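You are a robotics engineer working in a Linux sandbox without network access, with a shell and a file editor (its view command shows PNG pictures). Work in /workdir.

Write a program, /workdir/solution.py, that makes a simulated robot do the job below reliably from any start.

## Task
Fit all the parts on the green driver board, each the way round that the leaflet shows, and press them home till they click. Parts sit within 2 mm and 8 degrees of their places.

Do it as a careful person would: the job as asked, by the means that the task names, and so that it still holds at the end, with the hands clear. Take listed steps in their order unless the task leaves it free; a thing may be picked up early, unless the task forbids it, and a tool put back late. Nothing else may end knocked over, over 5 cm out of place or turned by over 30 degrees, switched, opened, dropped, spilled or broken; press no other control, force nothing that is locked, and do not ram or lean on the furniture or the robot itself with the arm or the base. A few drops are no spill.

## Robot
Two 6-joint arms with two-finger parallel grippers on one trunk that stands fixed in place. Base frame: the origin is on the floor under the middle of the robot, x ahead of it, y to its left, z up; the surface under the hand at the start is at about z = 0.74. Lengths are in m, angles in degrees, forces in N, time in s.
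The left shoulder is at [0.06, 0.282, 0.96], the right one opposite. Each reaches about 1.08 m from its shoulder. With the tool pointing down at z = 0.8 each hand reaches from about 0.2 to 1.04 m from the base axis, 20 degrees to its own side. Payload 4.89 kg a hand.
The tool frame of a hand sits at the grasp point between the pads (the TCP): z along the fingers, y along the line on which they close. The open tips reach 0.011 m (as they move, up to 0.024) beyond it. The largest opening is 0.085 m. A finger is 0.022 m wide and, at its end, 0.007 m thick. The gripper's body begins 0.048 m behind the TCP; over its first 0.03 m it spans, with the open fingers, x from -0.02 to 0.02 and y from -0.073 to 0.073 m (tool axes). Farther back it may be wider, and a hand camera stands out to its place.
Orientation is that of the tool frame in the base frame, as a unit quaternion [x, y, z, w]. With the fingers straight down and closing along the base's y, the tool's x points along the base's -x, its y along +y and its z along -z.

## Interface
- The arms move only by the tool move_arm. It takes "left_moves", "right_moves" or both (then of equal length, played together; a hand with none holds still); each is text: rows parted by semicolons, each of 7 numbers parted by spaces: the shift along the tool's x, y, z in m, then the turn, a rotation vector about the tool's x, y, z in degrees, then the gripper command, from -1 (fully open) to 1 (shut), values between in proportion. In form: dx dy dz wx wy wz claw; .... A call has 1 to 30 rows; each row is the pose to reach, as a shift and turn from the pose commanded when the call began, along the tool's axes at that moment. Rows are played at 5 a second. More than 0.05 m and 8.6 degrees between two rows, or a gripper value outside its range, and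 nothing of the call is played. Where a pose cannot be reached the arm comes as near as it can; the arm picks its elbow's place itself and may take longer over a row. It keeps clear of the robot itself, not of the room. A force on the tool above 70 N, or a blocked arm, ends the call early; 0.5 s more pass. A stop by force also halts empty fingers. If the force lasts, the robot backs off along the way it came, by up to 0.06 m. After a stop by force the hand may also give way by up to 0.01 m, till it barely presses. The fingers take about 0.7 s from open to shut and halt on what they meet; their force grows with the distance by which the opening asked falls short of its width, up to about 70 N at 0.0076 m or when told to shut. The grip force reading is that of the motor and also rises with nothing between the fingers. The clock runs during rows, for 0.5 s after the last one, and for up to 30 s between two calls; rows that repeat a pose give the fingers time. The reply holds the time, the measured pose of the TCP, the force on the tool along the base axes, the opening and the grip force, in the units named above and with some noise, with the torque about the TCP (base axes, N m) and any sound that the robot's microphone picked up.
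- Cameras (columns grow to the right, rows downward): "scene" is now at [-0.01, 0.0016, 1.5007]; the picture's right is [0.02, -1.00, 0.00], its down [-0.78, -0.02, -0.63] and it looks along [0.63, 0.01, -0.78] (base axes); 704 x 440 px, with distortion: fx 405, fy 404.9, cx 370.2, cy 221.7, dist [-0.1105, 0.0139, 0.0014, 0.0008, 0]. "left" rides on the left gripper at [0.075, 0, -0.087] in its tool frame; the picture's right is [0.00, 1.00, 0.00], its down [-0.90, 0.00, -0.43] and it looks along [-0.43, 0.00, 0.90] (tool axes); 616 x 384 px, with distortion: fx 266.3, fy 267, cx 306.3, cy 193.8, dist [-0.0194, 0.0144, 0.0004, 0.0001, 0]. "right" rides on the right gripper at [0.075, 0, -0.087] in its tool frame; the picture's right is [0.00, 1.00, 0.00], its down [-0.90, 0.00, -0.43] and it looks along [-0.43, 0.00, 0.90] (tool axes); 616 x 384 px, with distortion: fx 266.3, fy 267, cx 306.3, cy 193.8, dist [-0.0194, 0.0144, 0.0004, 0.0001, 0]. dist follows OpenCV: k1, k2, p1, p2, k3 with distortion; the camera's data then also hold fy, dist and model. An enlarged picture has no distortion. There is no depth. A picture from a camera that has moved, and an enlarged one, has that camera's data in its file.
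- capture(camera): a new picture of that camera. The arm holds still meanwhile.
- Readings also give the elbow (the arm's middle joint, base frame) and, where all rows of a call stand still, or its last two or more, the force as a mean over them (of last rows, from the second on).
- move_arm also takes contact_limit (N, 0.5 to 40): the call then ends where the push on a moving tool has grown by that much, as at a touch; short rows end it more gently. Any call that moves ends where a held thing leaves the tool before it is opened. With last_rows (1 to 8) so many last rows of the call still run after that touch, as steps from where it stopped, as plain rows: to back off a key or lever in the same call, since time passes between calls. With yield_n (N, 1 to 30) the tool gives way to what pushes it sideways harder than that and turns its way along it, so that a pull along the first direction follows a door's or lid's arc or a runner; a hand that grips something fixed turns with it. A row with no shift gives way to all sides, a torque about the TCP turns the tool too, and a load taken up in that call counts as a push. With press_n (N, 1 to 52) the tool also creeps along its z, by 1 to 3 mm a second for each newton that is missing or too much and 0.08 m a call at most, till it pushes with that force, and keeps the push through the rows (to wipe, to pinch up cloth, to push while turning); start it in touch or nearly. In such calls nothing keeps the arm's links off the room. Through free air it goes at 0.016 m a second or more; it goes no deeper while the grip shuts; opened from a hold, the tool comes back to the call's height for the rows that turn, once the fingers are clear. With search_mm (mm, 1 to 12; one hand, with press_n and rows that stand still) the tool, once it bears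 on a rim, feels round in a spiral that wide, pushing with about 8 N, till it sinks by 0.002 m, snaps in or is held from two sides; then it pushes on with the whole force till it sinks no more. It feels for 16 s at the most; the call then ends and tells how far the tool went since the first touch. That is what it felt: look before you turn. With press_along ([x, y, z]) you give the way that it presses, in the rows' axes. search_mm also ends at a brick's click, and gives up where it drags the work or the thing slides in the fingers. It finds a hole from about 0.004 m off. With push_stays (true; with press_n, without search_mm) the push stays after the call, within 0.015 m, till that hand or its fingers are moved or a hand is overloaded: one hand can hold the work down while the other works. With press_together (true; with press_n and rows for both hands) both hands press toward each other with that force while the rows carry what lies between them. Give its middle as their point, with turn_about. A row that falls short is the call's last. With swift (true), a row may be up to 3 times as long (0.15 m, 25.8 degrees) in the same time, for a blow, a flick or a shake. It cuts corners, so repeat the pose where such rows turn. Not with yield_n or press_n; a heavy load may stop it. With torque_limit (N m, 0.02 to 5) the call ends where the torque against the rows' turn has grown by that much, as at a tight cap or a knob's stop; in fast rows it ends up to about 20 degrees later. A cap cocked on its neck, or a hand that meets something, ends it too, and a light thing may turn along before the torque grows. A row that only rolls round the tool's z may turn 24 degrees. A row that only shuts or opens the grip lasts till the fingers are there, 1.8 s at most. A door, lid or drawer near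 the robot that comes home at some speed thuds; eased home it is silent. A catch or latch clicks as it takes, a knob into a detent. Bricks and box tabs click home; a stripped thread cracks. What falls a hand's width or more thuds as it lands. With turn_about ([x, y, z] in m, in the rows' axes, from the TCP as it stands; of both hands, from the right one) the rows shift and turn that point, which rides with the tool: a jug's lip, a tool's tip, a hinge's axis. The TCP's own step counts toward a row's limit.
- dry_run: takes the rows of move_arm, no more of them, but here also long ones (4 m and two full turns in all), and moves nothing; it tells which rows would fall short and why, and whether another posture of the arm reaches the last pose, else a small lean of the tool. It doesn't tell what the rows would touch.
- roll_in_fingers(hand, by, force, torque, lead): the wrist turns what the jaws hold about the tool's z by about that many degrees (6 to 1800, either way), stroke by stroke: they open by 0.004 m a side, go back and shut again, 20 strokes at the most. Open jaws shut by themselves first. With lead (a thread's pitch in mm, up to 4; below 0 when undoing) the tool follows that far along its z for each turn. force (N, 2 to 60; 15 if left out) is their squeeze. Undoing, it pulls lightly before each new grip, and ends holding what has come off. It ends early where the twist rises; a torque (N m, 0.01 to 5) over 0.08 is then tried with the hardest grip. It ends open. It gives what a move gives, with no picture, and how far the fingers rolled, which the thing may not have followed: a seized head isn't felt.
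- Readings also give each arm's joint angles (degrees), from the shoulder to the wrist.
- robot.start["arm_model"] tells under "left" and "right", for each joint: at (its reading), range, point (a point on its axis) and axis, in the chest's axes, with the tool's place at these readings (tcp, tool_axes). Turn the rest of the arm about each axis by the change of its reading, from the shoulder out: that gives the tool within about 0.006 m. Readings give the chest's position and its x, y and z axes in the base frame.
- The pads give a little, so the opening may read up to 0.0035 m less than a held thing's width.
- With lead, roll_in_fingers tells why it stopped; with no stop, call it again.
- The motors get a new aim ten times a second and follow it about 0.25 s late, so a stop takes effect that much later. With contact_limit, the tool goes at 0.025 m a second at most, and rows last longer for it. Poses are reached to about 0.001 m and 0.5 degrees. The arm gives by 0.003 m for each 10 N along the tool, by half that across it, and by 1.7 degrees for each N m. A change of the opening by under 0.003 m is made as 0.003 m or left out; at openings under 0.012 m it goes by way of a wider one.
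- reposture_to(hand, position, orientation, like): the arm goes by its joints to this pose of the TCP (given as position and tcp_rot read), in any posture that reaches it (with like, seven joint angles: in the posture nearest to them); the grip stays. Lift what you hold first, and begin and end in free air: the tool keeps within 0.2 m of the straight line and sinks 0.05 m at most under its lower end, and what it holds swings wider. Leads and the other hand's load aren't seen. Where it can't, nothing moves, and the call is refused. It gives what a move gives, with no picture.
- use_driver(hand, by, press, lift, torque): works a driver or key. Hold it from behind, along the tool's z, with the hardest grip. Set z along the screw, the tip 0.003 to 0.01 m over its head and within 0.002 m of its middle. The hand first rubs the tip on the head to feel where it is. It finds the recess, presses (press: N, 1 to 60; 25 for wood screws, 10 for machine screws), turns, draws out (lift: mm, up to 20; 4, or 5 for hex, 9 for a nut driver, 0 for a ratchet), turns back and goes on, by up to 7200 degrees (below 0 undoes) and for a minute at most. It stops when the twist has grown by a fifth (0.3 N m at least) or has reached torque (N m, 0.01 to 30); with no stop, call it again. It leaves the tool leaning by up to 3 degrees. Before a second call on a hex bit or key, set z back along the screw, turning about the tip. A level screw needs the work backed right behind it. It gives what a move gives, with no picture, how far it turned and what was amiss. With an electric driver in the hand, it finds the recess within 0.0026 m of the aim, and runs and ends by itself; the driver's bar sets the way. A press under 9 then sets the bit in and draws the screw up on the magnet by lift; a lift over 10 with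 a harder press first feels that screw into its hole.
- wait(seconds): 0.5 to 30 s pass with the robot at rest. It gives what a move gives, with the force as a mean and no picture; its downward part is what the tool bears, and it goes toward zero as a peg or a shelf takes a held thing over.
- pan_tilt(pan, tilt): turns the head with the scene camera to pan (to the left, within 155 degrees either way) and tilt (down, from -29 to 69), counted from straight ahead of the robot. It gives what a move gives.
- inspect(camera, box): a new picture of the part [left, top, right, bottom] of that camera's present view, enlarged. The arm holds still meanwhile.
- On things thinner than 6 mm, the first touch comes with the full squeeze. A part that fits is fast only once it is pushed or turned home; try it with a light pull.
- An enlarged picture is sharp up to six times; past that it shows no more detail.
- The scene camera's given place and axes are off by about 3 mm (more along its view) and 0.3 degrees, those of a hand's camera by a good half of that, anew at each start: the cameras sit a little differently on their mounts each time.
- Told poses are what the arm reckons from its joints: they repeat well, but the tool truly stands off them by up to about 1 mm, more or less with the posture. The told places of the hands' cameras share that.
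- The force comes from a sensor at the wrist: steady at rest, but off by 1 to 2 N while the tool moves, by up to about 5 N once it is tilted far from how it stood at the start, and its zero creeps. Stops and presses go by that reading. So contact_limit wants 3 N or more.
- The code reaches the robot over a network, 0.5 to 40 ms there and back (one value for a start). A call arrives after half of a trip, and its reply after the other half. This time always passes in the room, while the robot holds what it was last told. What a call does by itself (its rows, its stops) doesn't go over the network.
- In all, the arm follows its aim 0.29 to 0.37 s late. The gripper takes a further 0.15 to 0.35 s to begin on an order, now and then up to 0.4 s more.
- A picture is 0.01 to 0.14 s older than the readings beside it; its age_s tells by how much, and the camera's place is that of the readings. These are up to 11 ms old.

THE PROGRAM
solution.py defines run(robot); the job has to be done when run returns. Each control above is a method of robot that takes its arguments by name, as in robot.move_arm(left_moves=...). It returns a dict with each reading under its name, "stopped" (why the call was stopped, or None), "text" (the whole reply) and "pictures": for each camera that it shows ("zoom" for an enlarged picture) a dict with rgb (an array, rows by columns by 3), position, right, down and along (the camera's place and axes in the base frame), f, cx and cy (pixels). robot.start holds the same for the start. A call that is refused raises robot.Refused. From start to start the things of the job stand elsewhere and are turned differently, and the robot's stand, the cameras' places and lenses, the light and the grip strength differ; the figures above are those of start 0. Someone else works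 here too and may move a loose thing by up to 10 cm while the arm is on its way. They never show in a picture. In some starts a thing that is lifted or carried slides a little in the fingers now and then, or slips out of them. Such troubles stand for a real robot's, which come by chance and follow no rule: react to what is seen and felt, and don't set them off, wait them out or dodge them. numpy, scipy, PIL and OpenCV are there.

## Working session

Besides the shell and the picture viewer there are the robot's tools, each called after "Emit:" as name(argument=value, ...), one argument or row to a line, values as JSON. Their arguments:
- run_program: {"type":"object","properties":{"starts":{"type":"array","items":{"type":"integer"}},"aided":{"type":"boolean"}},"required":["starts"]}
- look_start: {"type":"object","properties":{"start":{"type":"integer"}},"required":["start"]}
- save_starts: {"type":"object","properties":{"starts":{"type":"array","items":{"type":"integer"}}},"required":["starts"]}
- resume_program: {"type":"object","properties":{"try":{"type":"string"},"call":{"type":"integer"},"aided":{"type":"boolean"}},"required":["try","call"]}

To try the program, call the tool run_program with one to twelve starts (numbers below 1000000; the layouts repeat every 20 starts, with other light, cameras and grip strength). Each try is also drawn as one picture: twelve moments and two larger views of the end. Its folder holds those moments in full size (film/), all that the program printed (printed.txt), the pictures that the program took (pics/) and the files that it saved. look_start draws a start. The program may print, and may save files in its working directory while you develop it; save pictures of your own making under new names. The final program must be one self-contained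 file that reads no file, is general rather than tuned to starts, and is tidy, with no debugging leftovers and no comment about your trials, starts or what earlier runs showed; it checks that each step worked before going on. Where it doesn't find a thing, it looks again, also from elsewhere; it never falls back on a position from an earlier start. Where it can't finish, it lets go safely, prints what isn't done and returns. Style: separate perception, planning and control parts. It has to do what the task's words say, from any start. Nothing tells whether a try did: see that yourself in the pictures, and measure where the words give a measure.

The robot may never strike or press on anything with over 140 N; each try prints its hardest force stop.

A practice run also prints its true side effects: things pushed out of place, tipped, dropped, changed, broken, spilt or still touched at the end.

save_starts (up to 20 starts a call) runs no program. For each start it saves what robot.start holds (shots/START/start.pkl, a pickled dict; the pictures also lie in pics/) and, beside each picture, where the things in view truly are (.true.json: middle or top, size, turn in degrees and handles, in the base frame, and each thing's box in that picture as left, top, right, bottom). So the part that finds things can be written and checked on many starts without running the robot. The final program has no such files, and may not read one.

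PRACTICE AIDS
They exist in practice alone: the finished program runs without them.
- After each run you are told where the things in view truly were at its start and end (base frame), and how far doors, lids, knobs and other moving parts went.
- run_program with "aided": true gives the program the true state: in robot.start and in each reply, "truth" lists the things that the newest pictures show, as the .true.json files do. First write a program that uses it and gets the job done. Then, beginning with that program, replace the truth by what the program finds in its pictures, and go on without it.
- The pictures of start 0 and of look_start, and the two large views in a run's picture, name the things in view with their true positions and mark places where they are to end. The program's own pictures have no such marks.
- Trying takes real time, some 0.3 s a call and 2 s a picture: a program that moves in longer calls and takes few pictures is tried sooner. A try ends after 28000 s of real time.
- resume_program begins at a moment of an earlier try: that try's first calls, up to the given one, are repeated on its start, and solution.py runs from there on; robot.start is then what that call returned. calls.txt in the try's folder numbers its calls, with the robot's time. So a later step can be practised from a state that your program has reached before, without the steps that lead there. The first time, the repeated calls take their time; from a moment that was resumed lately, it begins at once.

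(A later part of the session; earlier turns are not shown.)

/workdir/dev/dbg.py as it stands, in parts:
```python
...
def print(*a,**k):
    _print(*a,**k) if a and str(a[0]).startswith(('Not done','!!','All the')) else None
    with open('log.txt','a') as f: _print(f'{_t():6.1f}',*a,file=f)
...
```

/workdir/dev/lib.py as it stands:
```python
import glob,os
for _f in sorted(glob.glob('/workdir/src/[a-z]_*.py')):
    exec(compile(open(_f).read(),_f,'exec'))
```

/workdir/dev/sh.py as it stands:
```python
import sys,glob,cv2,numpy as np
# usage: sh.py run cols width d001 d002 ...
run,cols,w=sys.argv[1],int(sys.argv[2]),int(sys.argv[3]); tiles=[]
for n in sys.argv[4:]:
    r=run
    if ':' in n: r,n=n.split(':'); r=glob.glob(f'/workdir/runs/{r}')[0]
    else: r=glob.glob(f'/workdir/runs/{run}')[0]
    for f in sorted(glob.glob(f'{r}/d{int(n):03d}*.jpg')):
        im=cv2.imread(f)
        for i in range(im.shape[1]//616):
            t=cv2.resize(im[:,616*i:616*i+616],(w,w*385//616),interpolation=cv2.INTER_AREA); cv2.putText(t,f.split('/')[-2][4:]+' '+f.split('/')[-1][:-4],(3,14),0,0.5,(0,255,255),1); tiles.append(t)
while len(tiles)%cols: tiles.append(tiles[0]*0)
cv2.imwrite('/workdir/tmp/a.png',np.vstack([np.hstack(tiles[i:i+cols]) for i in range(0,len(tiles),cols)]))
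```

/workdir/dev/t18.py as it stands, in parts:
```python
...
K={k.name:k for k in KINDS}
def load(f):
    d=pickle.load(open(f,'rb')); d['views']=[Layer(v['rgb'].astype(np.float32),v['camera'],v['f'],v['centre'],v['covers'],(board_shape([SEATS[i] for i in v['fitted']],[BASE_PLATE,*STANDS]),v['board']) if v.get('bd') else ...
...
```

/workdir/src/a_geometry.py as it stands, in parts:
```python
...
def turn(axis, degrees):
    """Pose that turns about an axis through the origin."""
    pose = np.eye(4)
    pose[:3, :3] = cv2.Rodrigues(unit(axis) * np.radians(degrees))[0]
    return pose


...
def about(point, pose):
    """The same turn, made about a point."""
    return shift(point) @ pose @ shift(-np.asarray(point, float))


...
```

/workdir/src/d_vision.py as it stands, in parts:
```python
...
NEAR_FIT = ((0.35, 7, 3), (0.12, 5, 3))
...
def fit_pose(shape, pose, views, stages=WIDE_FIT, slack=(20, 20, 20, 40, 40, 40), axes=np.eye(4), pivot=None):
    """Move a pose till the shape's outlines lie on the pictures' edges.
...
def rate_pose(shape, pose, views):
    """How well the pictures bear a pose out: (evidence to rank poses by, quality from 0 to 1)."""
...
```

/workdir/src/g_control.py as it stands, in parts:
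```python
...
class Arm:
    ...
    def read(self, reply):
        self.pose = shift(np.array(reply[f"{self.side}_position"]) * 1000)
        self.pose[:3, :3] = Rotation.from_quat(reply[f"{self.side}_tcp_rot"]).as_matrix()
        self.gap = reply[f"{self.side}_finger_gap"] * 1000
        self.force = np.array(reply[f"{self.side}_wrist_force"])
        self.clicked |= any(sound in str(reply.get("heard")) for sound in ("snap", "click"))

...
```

View /workdir/tmp/a.png

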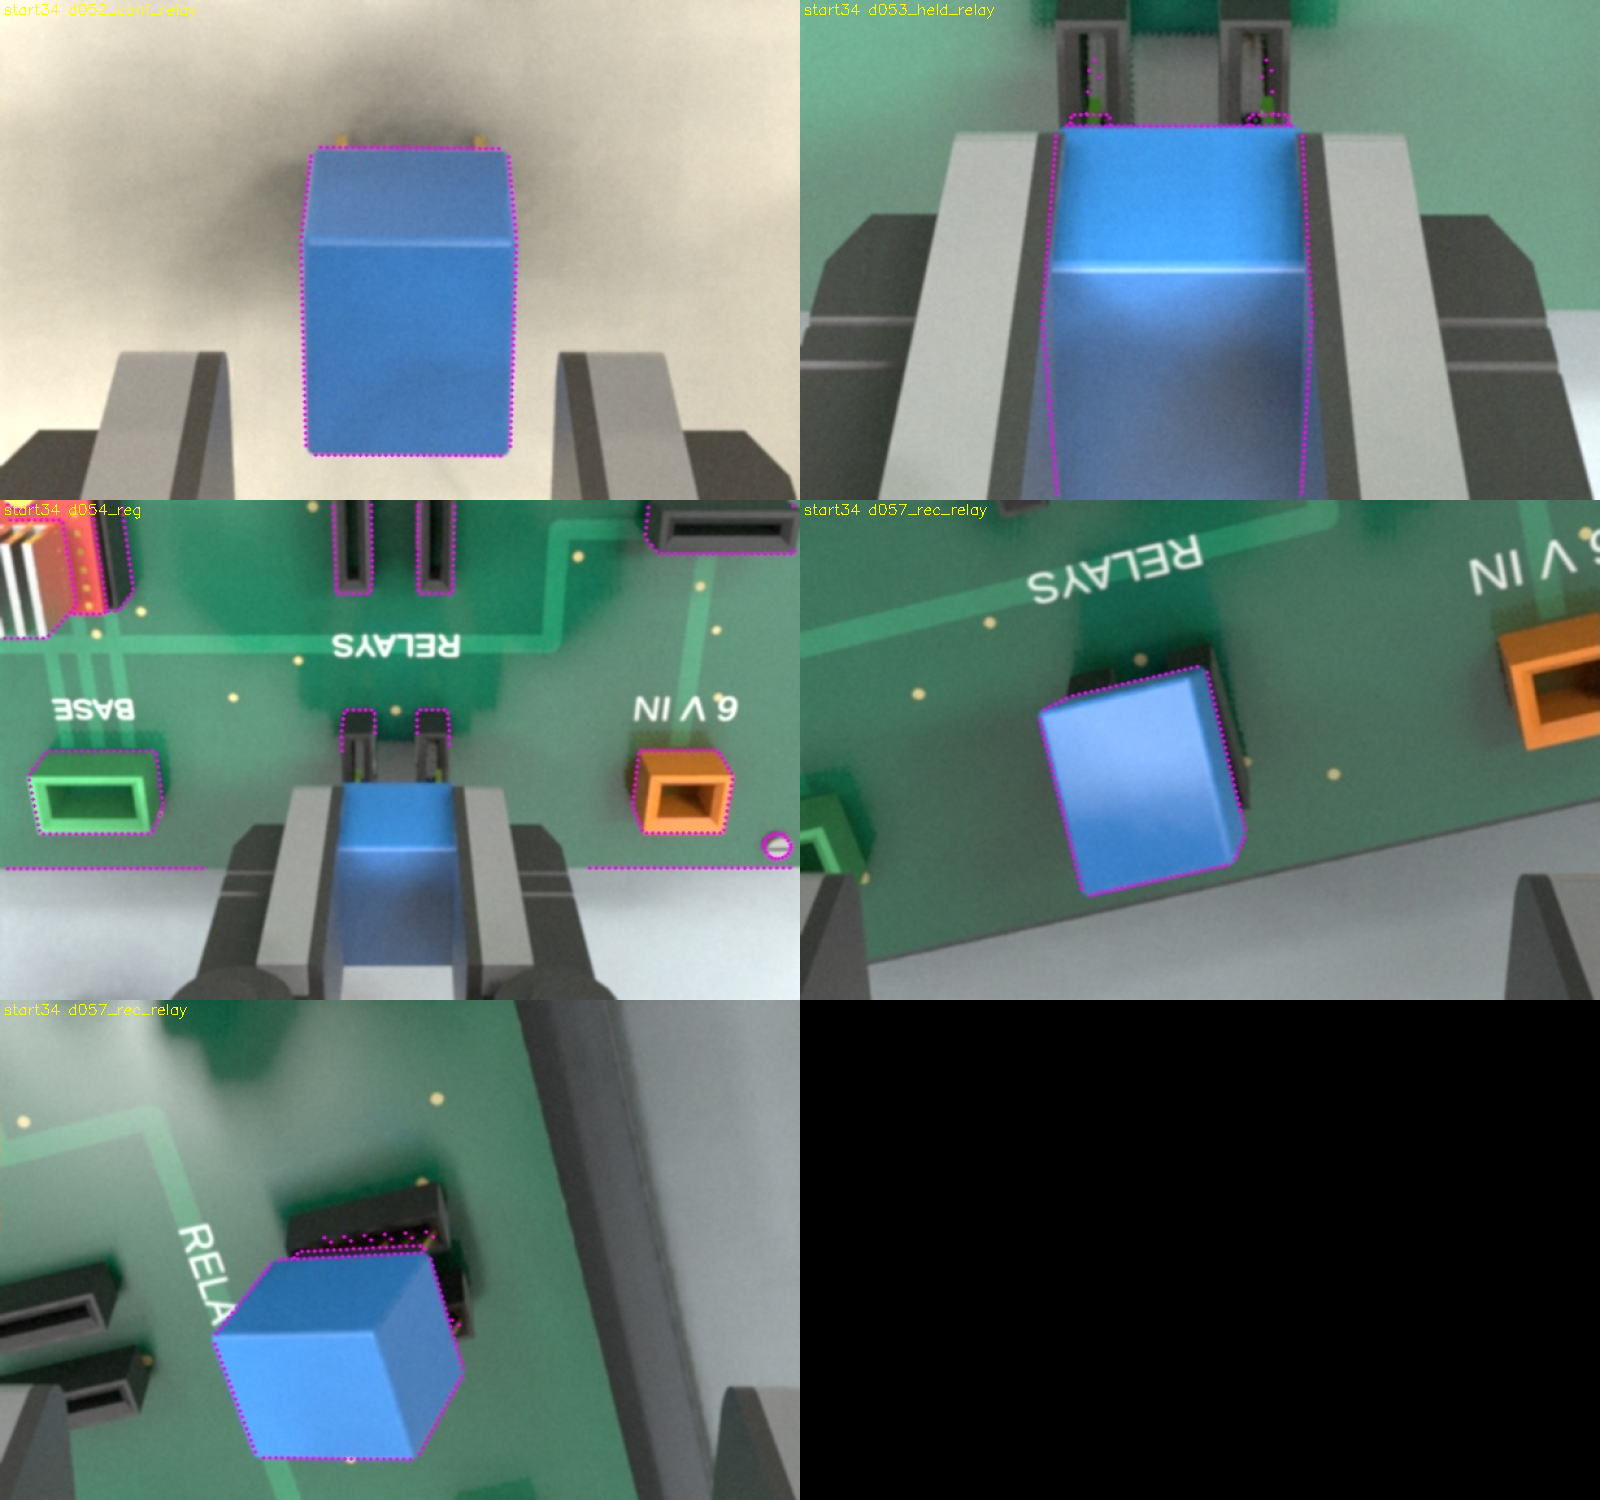

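```bash
cd /workdir; cat > dev/ih.py <<'EOF'
import sys,re,glob
for d in sorted(sum((glob.glob('/workdir/runs/%03d_start*'%int(a)) for a in sys.argv[1:]),[])):
    L=open(d+'/log.txt').read().split('\n'); kind=''; n=0
    for i,l in enumerate(L):
        if 'PLAN' in l: kind=l.split('PLAN ')[1][:7]+(' seat' if "'seat'" in l else '')
        if 'in hand' in l:
            n+=1
            v=[[float(x) for x in v.split(',')] for v in re.findall(r'\[([-\d., e]+)\]',l)]
            q=float(l.split(') ')[-1].split()[0])
            if abs(v[0][2])>1 or abs(v[1][1])>3.5 or abs(v[0][0])>1.5 or q<0.3:
                nx=next((x for x in L[i:i+5] if 'lower' in x),'')
                print(d[-8:],kind,v[0][0],v[0][2],v[1][1],'q',q,l[-4:],'->',re.findall(r'\[([-\d., e]+)\]',nx)[:1])
    print(d[-8:],n)
EOF
python dev/ih.py 16; sed -n '/^def fit_pose/,/^def fit_camera/p;/^def rate_pose/,/^def /p;/^def outline_points/,/^def /p;/^def find_edges/,/^def /p' src/d_vision.py
```

```text
_start21 driver  seat 0.17 0.0 0.0 q 0.26 d063 -> ['0.66, 0.23, 5.11']
_start21 34
_start26 driver  2.05 0.0 0.0 q 0.41 d014 -> ['-0.14, -0.38, 10.23']
_start26 relay R 1.8 0.0 0.0 q 0.56 d040 -> ['0.7, -0.2, 6.45']
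_start26 28
_start29 30
_start31 driver  seat 0.09 0.0 0.0 q 0.25 d020 -> ['-0.12, 0.41, 5.5']
_start31 relay R seat -1.79 2.11 1.7 q 0.5 d046 -> ['0.17, -0.43, 4.36']
_start31 26
_start34 driver  seat 0.08 -0.0 0.0 q 0.27 d019 -> ['0.3, 0.13, 5.59']
_start34 relay R 1.72 0.0 -0.0 q 0.45 d051 -> ['0.5, 0.03, 5.15']
_start34 relay R seat -0.76 2.99 15.4 q 0.49 d053 -> ['-0.21, -0.49, 1.31']
_start34 30
_start36 27
def outline_points(shape, pose, layer, fine):
    """Visible outline points: places, pixels, outward normals, their solids and the colours outside."""
    canvas, outlines = draw(shape, pose, layer)
    sides = [(a, b, index) for index, outline in outlines.items() if fine or not shape.slender[index]
             for a, b in zip(outline, np.roll(outline, -1))]
    if not sides:
        return None
    first, second, solids = np.array(sides).T
    corners = apply(pose, shape.points)
    corner_pixels = layer.project(corners)
    along = corner_pixels[second] - corner_pixels[first]
    lengths = np.linalg.norm(along, axis=1)
    counts = np.round(lengths / np.where(shape.slender[solids], 20, 5 if fine else 2.5) + 0.2).astype(int)
    side = np.repeat(np.arange(len(counts)), counts)
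    share = ((np.arange(len(side)) - np.repeat(np.cumsum(counts) - counts, counts) + 0.5) / counts[side])[:, None]
    points = corners[first[side]] * (1 - share) + corners[second[side]] * share
    normals = along[side][:, ::-1] * (1, -1) / lengths[side, None]
    solids = solids[side]
    depths = apply(inverse(layer.camera), points)[:, 2]
    pixels = layer.project(points) + normals * (shape.roundings[solids] * layer.f / depths)[:, None]
    inner, outer = (tuple(np.clip(np.round(pixels + step * normals), 0, layer.size - 1).astype(int).T[::-1])
                    for step in (-1.5, 2))
    inside, outside = canvas[inner], canvas[outer]
    beyond = np.where(outside < 0, -1, shape.colours[outside])
    keep = layer.shows(pixels, 3) & layer.seen[outer] & (inside == solids) & (beyond != shape.colours[solids])
    return (points[keep], pixels[keep], normals[keep], solids[keep], beyond[keep]) if keep.any() else None


def find_edges(shape, pose, layer, reach, fine):
def find_edges(shape, pose, layer, reach, fine):
    """Look along each outline normal, up to reach pixels, for the edge that the shape predicts there."""
    found = outline_points(shape, pose, layer, fine)
    if found is None:
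        return None
    points, pixels, normals, solids, beyond = found
    width = 2
    steps = np.arange(-reach - width, reach + width) + 0.5
    lines = pixels[:, None] + steps[None, :, None] * normals[:, None]

    def two_sides(profile):
        sums = np.cumsum(np.insert(profile, 0, 0, axis=1), axis=1) / width
        means = sums[:, width:] - sums[:, :-width]
        return means[:, :-width], means[:, width:]

    inner, outer = two_sides(sample(layer.rgb, lines))
    contrast = np.linalg.norm(inner - outer, axis=2) / ((inner + outer).mean(2) + 20)
    own, other = np.zeros((2,) + lines.shape[:2], np.float32)
    for colour in np.unique(np.append(shape.colours[solids], beyond[beyond >= 0])):
        profile = sample(layer.maps[colour], lines)
        own[shape.colours[solids] == colour] = profile[shape.colours[solids] == colour]
        other[beyond == colour] = profile[beyond == colour]
    (own_in, own_out), (other_in, other_out) = two_sides(own), two_sides(other)
    fitting = 0.15 + 0.35 * own_in + 0.5 * np.clip(own_in - own_out + other_out - other_in, -1, 1)
    response = np.tanh(2 * contrast) * np.maximum(fitting, 0)
    places = np.arange(-reach, reach + 1)
    best = np.clip((response * np.exp(-0.7 * (places / reach) ** 2)).argmax(1), 1, 2 * reach - 1)
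    rows = np.arange(len(best))
    before, peak, after = (contrast[rows, best + i] for i in (-1, 0, 1))
    fraction = np.clip(0.5 * (after - before) / np.maximum(2 * peak - before - after, 1e-6), -1, 1)
    return Edges(points, normals, places[best] + fraction, response[rows, best], solids)


def edge_slopes(edges, layer, pivot):
def fit_pose(shape, pose, views, stages=WIDE_FIT, slack=(20, 20, 20, 40, 40, 40), axes=np.eye(4), pivot=None):
    """Move a pose till the shape's outlines lie on the pictures' edges.

    Stages are (pixel size in mm, reach in pixels, rounds).
    """
    local_pivot = shape.middle if pivot is None else apply(inverse(pose), pivot)
    stiffness, moved = stiffness_of(slack, axes), np.zeros(6)
    for grain, reach, rounds in stages:
        for _ in range(rounds):
            centre, rows = apply(pose, local_pivot), []
            for view in views:
                layer = view.at_grain(grain, apply(pose, shape.middle))
                edges = find_edges(shape, pose, layer, reach, fine=grain < 0.3)
                if edges is not None:
                    rows.append((*edge_slopes(edges, layer, centre), edges.strengths))
            if not rows:
                return pose
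            step = robust_step(rows, stiffness, moved, grain, reach)
            moved += step
            pose = motion(step, centre) @ pose
    return pose


def fit_camera(bodies, fix, stages):
def rate_pose(shape, pose, views):
    """How well the pictures bear a pose out: (evidence to rank poses by, quality from 0 to 1)."""
    centre = apply(pose, shape.middle)
    evidence, quality = 0.0, []
    for view in views:
        layer = view.at_grain(0.2, centre)
        grain = layer.grain(centre)
        canvas, _ = draw(shape, pose, layer)
        edges = find_edges(shape, pose, layer, 4, fine=True)
        if edges is None:
            return -np.inf, 0.0
        colours = np.where((canvas < 0) | ~layer.seen, -1, shape.colours[canvas])
        support = np.exp(-(edges.offsets * grain / max(0.3, 1.3 * grain)) ** 2) * ramp(edges.strengths, 0.03, 0.15)
        evidence += grain ** 2 * sum(colour_gain(layer, c)[colours == c].sum() for c in np.unique(shape.colours))
        evidence += 5 * grain * (support - 0.4).sum()
        match = sum(layer.maps[c][colours == c].sum() for c in np.unique(shape.colours)) / (colours >= 0).sum()
        quality.append(support.mean() * ramp(match, 0.2, 0.6))
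    return evidence / len(views), float(np.mean(quality))


def meeting_point(origins, rays):
```

```bash
cd /workdir; python dev/lg.py 16_21 808 854 | cut -c1-1200; python dev/lg.py 16_26 446 492 | cut -c1-1200;  python dev/lg.py 16_36 418 457 | cut -c1-1200; python dev/lg.py 16_21 945 993 | cut -c1-1200
```

```text
808 PLAN relay RELAYS,far (left,seat,w,15.6,,0,0,cam,0,up,[0,0,1],to,[708,145,772],c0.47) 0.2 |cf ([-0.52,0,0],[0,0,0]),0.87) d079 |lower [-0.54,-0.23,-0.32] [-0.7,-0.6,1.1] |op 0 15.5 |ih ([-0.26,0,0.33],[0,-1.2,0]) 0.51 d080 |board ([0.24,0.21,0],[0,0,-0.1]) 0.75 d081 |lower [0.38,-0.37,5.76] [-0.4,-0.3,-0.1] touch |b [0.5,-0.4,5.8] [-3,0,7] |b [0.2,-0.4,5.1] [-2,0,12] |b [0.3,-0.4,4.7] [-5,1,22] |b [0,-0.3,4.6] [-4,0,31] |b [0.1,-0.3,4.6] [-6,1,40] |b [-0.1,-0.3,4.6] [-6,2,49] |b [-0.3,-0.4,4.2] [-4,0,50] |b [-0.3,-0.4,4.2] [-5,0,53] |b [-0.2,-0.3,4.2] [6,-2,20] |b [-0.2,-0.2,4.2] [9,-4,8] |b [0,-0.2,4.2] [4,-2,6] |ih ([0,0,0],[0,0,0]) 0.53 d082 |board ([-0.24,-0.08,0],[0,0,0]) 0.73 d083 |lower [0.12,-0.29,5.76] [0.5,-0.4,-1.7] touch |press 10 3 [-0.08,0.01,4.66] [-1,-1.3,0.2] 15.5 |b [-0.2,0,4.7] [-3,0,7] |b [-0.2,0,4.7] [-5,1,15] |b [-0.1,0.1,3.7] [-6,-1,21] |b [-0.2,0,2.4] [-7,0,30] |heard snap |b [-0.3,0.3,-0.5] [-4,0,32] |b [-0.4,0.3,-0.5] [2,-4,12] |b [-0.3,0.3,-0.5] [3,-2,6] |b [-0.3,0.3,-0.5] [1,-3,3] |op 21.5 21.1
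853 == FIT relay RELAYS,far True call 478
 |cf ([-0.5,0.15,0],[0,0,0.5]),0.92) d044 |lower [0.4,0.33,0.33] [-0.6,0.1,0.6] |op 0 15.6 |ih ([-0.32,0,0.26],[0,-1.9,0]) 0.49 d045 |board ([0.13,-0.13,0],[0,0,0.2]) 0.81 d046 |lower [0.37,0.21,6.55] [0.2,0.8,0.9] touch |b [0.5,0.1,6.3] [-1,4,7] |b [0.5,-0.1,5.5] [0,2,12] |b [0.4,-0.1,5.5] [-3,3,21] |b [0.4,0,5.4] [-7,5,33] |b [0.2,0.1,5.3] [-6,3,40] |b [-0.1,0.2,5] [-5,1,46] |b [-0.3,0.2,5] [-4,2,51] |b [-0.3,0.1,4.9] [-5,2,53] |b [-0.3,0.2,4.9] [6,-1,24] |b [-0.2,0.2,4.9] [9,-3,11] |b [0,0.2,4.9] [4,-2,7] |ih ([-0.04,0,0],[0,0,0]) 0.51 d047 |board ([-0.05,0.19,0],[0,0,0.1]) 0.78 d048 |lower [-0.64,0.02,6.25] [-0.2,-0.5,-0.1] touch |press 10 3 [-0.94,-0.58,5.15] [0,0.6,0.7] 15.6 |b [-0.9,-0.6,5.2] [-1,1,6] |b [-0.9,-0.6,5.2] [-3,2,14] |b [-0.9,-0.6,4.9] [-3,3,22] |b [-0.2,-0.5,2.1] [-2,1,27] |heard snap |b [-0.5,-0.6,0.3] [-4,2,35] |b [-0.6,-0.6,0.3] [4,-1,16] |b [-0.5,-0.6,0.3] [4,-2,7] |b [-0.5,-0.6,0.3] [4,0,6] |op 21.6 22.0
491 == FIT relay RELAYS,far True call 280
 |cf ([-0.52,0.33,0],[0,0,0.2]),0.82) d044 |lower [0.32,-0.32,-0.27] [0.1,0.5,-0.1] |op 0 15.5 |ih ([-0.46,0,0.41],[0,-2.6,0]) 0.46 d045 |board ([-0.1,0.25,0],[0,0,0]) 0.73 d046 |lower [0.87,-0.03,4.91] [-0.6,-0.2,0.7] touch |b [0.9,0,4.9] [-2,1,6] |b [0.8,0,4.8] [-4,2,13] |b [0.6,0,4.8] [-3,1,22] |b [0.5,-0.1,4.7] [-6,2,31] |b [0.4,-0.1,4.6] [-6,4,38] |b [0,-0.1,4.7] [-4,3,47] |b [-0.1,-0.1,4.7] [-5,1,50] |b [-0.2,0,4.5] [-6,1,53] |b [-0.6,0.4,1.9] [5,-3,20] |b [-0.5,0.3,1.9] [5,-2,11] |b [-0.5,0.3,1.9] [6,-3,5] |op 21.5 21.1 |lower [-0.33,-0.03,3.4] [0,0.3,0.1] touch |b [-0.3,0,3.3] [-1,1,5] |b [-0.3,0,3.3] [-3,2,13] |heard snap |b [0,-0.3,1.6] [-3,0,18] |b [-0.1,-0.3,1.2] [1,-1,9] |b [-0.1,-0.2,1.2] [3,-1,5] |b [0.2,-0.3,1.2] [1,0,2] |press_home True
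456 == FIT relay RELAYS,far True call 269
 |cf ([0.1,0.18,0],[0,0,0.2]),0.87) d094 |lower [0.03,-0.41,1] [-0.9,1,1.1] touch |op 0 18.8 |ih ([-0.03,0,0],[0,0,0]) 0.6 d095 |board ([-1.23,0.05,-0.01],[0,0,0.1]) 0.38 d096 |lower [1.24,-0.03,7.25] [2.3,-1.2,0.3] touch |b [1.3,0.4,6.6] [-1,-1,3] |b [1.3,0.1,5] [0,-1,8] |b [0.9,0,4.3] [-4,0,14] |b [0.7,0,4] [-8,0,24] |b [1,-0.1,0.6] [-4,-1,27] |b [1,-0.1,0.5] [-4,0,38] |b [0.9,-0.1,0.5] [-4,-2,45] |b [0.8,-0.1,0.4] [-1,-2,46] |b [0.9,-0.1,0.5] [9,-4,26] |b [0.9,-0.1,0.7] [11,-1,16] |b [1,-0.1,0.9] [6,-2,11] |op 24.8 24.4 |lower [-0.45,-0.61,3.45] [-1.1,0.3,0.7] touch |b [-0.2,-0.7,3.4] [-1,0,6] |b [0.6,-1.2,3] [-2,0,15] |heard snap |b [0.9,-1.3,2.8] [-2,0,23] |b [0.4,-1.1,2.9] [-1,-1,11] |b [-0.2,-0.9,3] [0,1,5] |b [-0.2,-1,3] [-1,0,3] |press_home True
992 == FIT fuse FUSE True call 565
```

```bash
cd /workdir; sed -n 1,30p dev/t18.py; cat dev/ed.py; grep -n "WIDE_FIT =\|NEAR_FIT =" src/*.py; python - <<'EOF'
import glob,re
for d in sorted(glob.glob('/workdir/runs/01[0-6]_start*/log.txt')):
    L=open(d).read().split('\n')
    for i,l in enumerate(L):
        if 'confirm None' in l:
            prev=[x for x in L[:i] if 'recognise' in x or 'PLAN' in x][-3:]
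            kind=prev[-1].split('PLAN ')[1][:5]
            p=[x for x in L[:i] if 'recognise '+kind in x][-1]; n=next((x for x in L[i:] if 'recognise '+kind in x),'')
            f=lambda s:re.findall(r'at (\[.*?\])',s)
            print(d[14:26],l[:7],kind,f(p),p[:7],'->',f(n))
EOF
```

```text
from util import *
import pickle,glob,sys,re
K={k.name:k for k in KINDS}
def load(f):
    d=pickle.load(open(f,'rb')); d['views']=[Layer(v['rgb'].astype(np.float32),v['camera'],v['f'],v['centre'],v['covers'],(board_shape([SEATS[i] for i in v['fitted']],[BASE_PLATE,*STANDS]),v['board']) if v.get('bd') else None) for v in d['views']]; return d
def bundle(items,fixslack=(4,4,6,0.4,0.4,0.4),stages=((0.7,7,4),(0.35,5,3),(0.12,5,4)),fscale=0):
    # items: [shape,pose,views,slack]
    fix=np.eye(4); n=len(items); N=6*n+6
    scale=np.array([1]*3+[np.pi/180]*3)
    stiff=np.diag(np.hstack([1/(np.array(it[3])*scale)**2 for it in items]+[1/(np.array(fixslack)*scale)**2])); moved=np.zeros(N)
    for grain,reach,rounds in stages:
        for _ in range(rounds):
            S,O,W=[],[],[]
            for i,(shape,pose,views,_) in enumerate(items):
                c=apply(pose,shape.middle)
                for v in views:
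                    l=v.at_grain(grain,c); l.camera=v.told@fix
                    e=find_edges(shape,pose,l,reach,grain<0.3)
                    if e is None: continue
                    s,o=edge_slopes(e,l,c); sc,_=edge_slopes(e,l,l.camera[:3,3])
                    row=np.zeros((len(o),N)); row[:,6*i:6*i+6]=s; row[:,-6:]=-sc@np.kron(np.eye(2),l.camera[:3,:3])
                    S.append(row);O.append(o);W.append(e.strengths)
            S,O,W=np.vstack(S),np.hstack(O),np.hstack(W); step=np.zeros(N)
            for spread in grain*np.array([reach,reach/2,2,1.5]):
                t=W/(1+((O-S@step)/spread)**2)/(6*grain)**2
                step=np.linalg.solve(S.T@(S*t[:,None])+stiff,S.T@(O*t)-stiff@moved)
            moved+=step
            for i,it in enumerate(items):
                s=step[6*i:6*i+6]; it[1]=shift(s[:3])@about(apply(it[1],it[0].middle),turn(s[3:],np.degrees(np.linalg.norm(s[3:]))))@it[1]
            s=step[-6:]; fix=fix@shift(s[:3])@turn(s[3:],np.degrees(np.linalg.norm(s[3:])))
def sub(f,a,b):
    f='/workdir/src/'+f if '/' not in f else f
    s=open(f).read(); assert s.count(a)==1,(f,a,s.count(a)); open(f,'w').write(s.replace(a,b))
def between(f,a,b,new):
    f='/workdir/src/'+f if '/' not in f else f
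    s=open(f).read(); assert s.count(a)==1,(a,s.count(a)); i=s.index(a); j=s.index(b,i+1) if b else len(s); open(f,'w').write(s[:i]+new+s[j:])
src/d_vision.py:228:WIDE_FIT = ((0.7, 7, 4), (0.35, 5, 3), (0.12, 5, 3))
src/d_vision.py:229:NEAR_FIT = ((0.35, 7, 3), (0.12, 5, 3))
010_start8/l  158.6  contr ['[548.7, 237.0, 753.8]']  151.3  -> ['[547.8, 236.6, 750.5]']
010_start8/l  192.1  contr ['[549.4, 236.8, 754.2]']  184.8  -> []
013_start4/l 1996.6  knob  ['[-198.4, 64.3, 11.6]'] 1991.3  -> ['[-20.6, 69.4, 13.2]']
013_start7/l 1046.7  knob  ['[271.8, -204.4, 9.5]'] 1036.9  -> ['[-39.6, 49.5, 7.7]']
013_start7/l 1105.5  knob  ['[163.2, 65.2, 10.4]'] 1100.0  -> ['[-39.6, 50.5, 7.6]']
013_start7/l 1168.7  knob  ['[270.3, -203.3, 8.0]'] 1164.1  -> ['[-39.6, 49.8, 7.4]']
013_start7/l 1238.6  knob  ['[163.1, 65.4, 10.2]'] 1233.7  -> ['[-39.5, 49.9, 7.4]']
013_start7/l 1317.3  knob  ['[214.3, 66.8, 3.9]'] 1312.5  -> ['[-39.9, 50.6, 6.8]']
013_start7/l 1372.6  knob  ['[163.1, 65.4, 10.3]'] 1368.0  -> ['[-39.6, 49.4, 7.6]']
013_start7/l 1443.7  knob  ['[163.2, 65.3, 10.8]'] 1438.0  -> ['[-39.8, 50.3, 7.3]']
013_start7/l 1501.3  knob  ['[163.0, 65.2, 10.2]'] 1496.6  -> ['[-39.4, 50.8, 7.4]']
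013_start7/l 1589.8  knob  ['[163.2, 65.2, 10.5]'] 1584.3  -> ['[-39.6, 50.1, 7.7]']
013_start7/l 1644.9  knob  ['[163.2, 65.2, 10.3]'] 1640.7  -> ['[-39.4, 50.2, 7.9]']
013_start7/l 1709.4  knob  ['[163.0, 65.2, 10.7]'] 1701.9  -> ['[-39.7, 49.5, 7.1]']
013_start7/l 1765.5  knob  ['[163.1, 65.2, 10.8]'] 1761.0  -> ['[-39.7, 49.6, 6.8]']
013_start7/l 1824.8  knob  ['[163.2, 65.1, 10.3]'] 1819.3  -> ['[-39.2, 50.3, 5.1]']
013_start7/l 1878.5  knob  ['[163.0, 65.1, 9.9]'] 1874.3  -> ['[-39.2, 48.3, 8.2]']
013_start7/l 1984.5  knob  ['[163.1, 65.2, 10.4]'] 1975.0  -> ['[-37.7, 48.7, 12.2]']
013_start7/l 2044.3  knob  ['[163.3, 65.2, 11.0]'] 2040.6  -> ['[-39.5, 49.3, 7.2]']
013_start7/l 2114.2  knob  ['[162.9, 65.1, 10.3]'] 2110.5  -> ['[-39.5, 49.6, 7.1]']
013_start7/l 2267.0  knob  ['[162.2, 64.3, 9.9]'] 2261.9  -> ['[-40.3, 49.0, 7.8]']
013_start7/l 2327.0  knob  ['[162.1, 64.2, 10.6]'] 2323.0  -> ['[-40.0, 49.1, 4.9]']
013_start7/l 2395.5  knob  ['[162.2, 64.3, 10.5]'] 2390.3  -> ['[-38.6, 47.6, 12.3]']
013_start8/l 2268.3  fuse  ['[-85.7, 27.3, 30.8]'] 2264.1  -> ['[-85.5, 27.5, 30.6]']
016_start21/  319.9  contr ['[-163.0, -215.3, 7.0]']  308.3  -> ['[-211.8, -289.7, 6.1]']
016_start31/  123.4  drive ['[82.9, 127.5, 45.5]']  107.8  -> ['[68.9, 132.0, 15.0]']
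```

```bash
cd /workdir; python dev/lg.py 16_31 96 160 | cut -c1-300; grep -E "^ *(1[01][0-9]|[0-9][0-9])\.[0-9] things" runs/016_start31/log.txt | cut -c1-250; python dev/sh.py 016_start31 2 700 11
```

```text
96 == FIT controller CONTROLLER True call 60
107 rec driver q 0.37 at [82.9,127.5,45.5] off [4,15,28.6] up [-0.9,-0.08,-0.43] d011 6.4
107 PLAN driver BASE (right,table,w,20.6,,61,43,cam,0.9,up,[-0.21,0,0.98],to,[495,-82,742],c3.15) 1.2 |cf None d012
135 things 13 R218,-59 B-178,40 Y-259,4 B-114,-172 G239,52 G151,77 O-217,93 B-272,71 D283,-160 G176,127 R244,146 R70,131 D9,-137 d013
140 strays [] d014
152 rec driver q 0.8 at [68.9,132,15] off [0.5,0.4,-2] up [0.96,0,-0.27] d015 1.9
152 PLAN driver BASE (right,table,w,20.6,,31,63,cam,-0.5,up,[0.21,0,0.98],to,[494,-12,742],c4.62) 0.3 |cf ([-0.16,-0.07,0],[0,0,0.2]),0.88) d016
  11.6 things 14 R216,-60 B-176,43 Y-257,7 B-115,-169 G238,52 G150,77 O-215,96 B-270,75 D283,-158 G175,127 B-83,-115 R98,125 R243,147 D6,-135 d002
```

View /workdir/tmp/a.png

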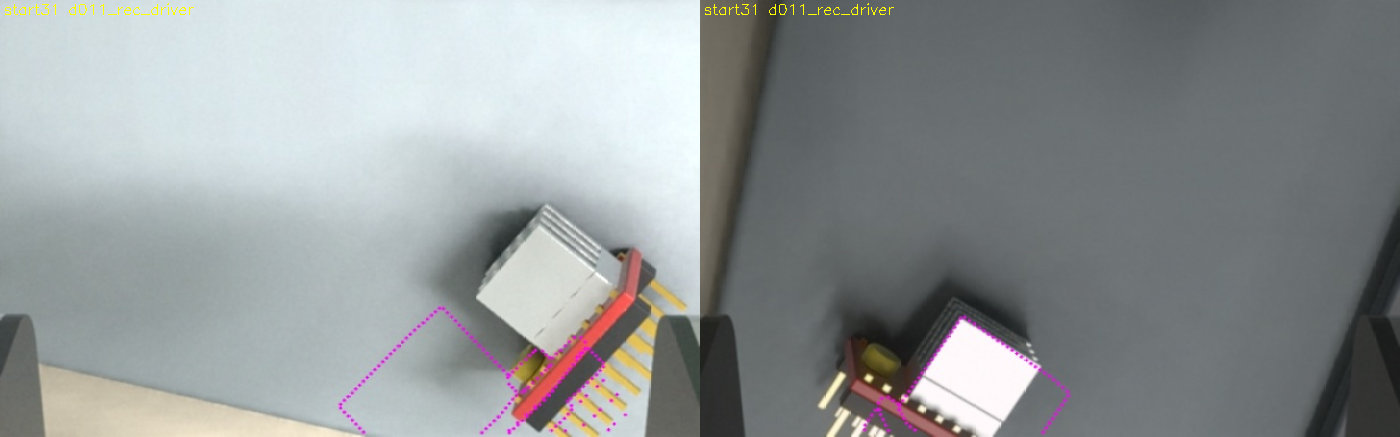

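```bash
cd /workdir/dev; cat > t40.py <<'EOF'
from t18 import load,K
from util import *
import glob,collections
res=collections.defaultdict(list)
for f in sorted(glob.glob('/workdir/runs/016_start*/d*_conf_*.pkl')):
    d=load(f); k=K[d['kind']]
    if k.ways_round>1 or d['pose'][2,2]<0.9: continue
    v=d['views'][0]; p=d['pose']
    e,q=rate_pose(k.shape,p,[v])
    o=fit_pose(k.shape,p@about(k.shape.middle,turn(Z,180)),[v],((0.5,6,3),*NEAR_FIT),(3,3,0.05,0.2,0.2,4))
    e2,q2=rate_pose(k.shape,o,[v])
    res[k.name].append((round(e-e2),round(q-q2,2),f[18:31]))
for k,r in res.items(): r.sort(); print(k,len(r),r[:4],'median',r[len(r)//2][:2])
EOF
cat util.py | head; python t40.py
```

```text
from lib import *
import json
def view_of(pic,fix=np.eye(4),bal=(1,1,1)):
    cam=frame(pic['right'],pic['down'],pic['along'],np.array(pic['position'])*1000)
    u,_,vt=np.linalg.svd(cam[:3,:3]); cam[:3,:3]=u@vt
    return Layer(cv2.GaussianBlur(pic['rgb'].astype(np.float32)*np.float32(bal),(0,0),0.7),cam@fix,pic['f'],(pic['cx']-OFF,pic['cy']-OFF))
OFF=0.0
def view_file(f,**k):
    pic=json.load(open(f[:-4]+'.json')); pic['rgb']=cv2.imread(f)[:,:,::-1]; return view_of(pic,**k)
def overlay(shape,pose,view,crop=None,size=None,txt='',gain=None):
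controller 9 [(22, 0.0, 'start21/d030_'), (285, 0.26, 'start36/d008_'), (293, 0.25, 'start31/d008_'), (302, 0.24, 'start29/d008_')] median (306, 0.32)
driver 20 [(48, 0.25, 'start21/d055_'), (49, 0.25, 'start21/d062_'), (57, 0.26, 'start34/d018_'), (58, 0.26, 'start31/d019_')] median (127, 0.07)
display 7 [(282, 0.31, 'start36/d036_'), (306, 0.24, 'start36/d038_'), (326, 0.34, 'start29/d052_'), (344, 0.36, 'start21/d073_')] median (344, 0.36)
green plug 18 [(110, 0.38, 'start34/d092_'), (110, 0.39, 'start34/d083_'), (115, 0.34, 'start29/d085_'), (116, 0.38, 'start36/d060_')] median (171, 0.55)
orange plug 6 [(75, 0.29, 'start21/d119_'), (114, 0.43, 'start34/d101_'), (114, 0.49, 'start26/d091_'), (117, 0.5, 'start36/d085_')] median (117, 0.5)
```

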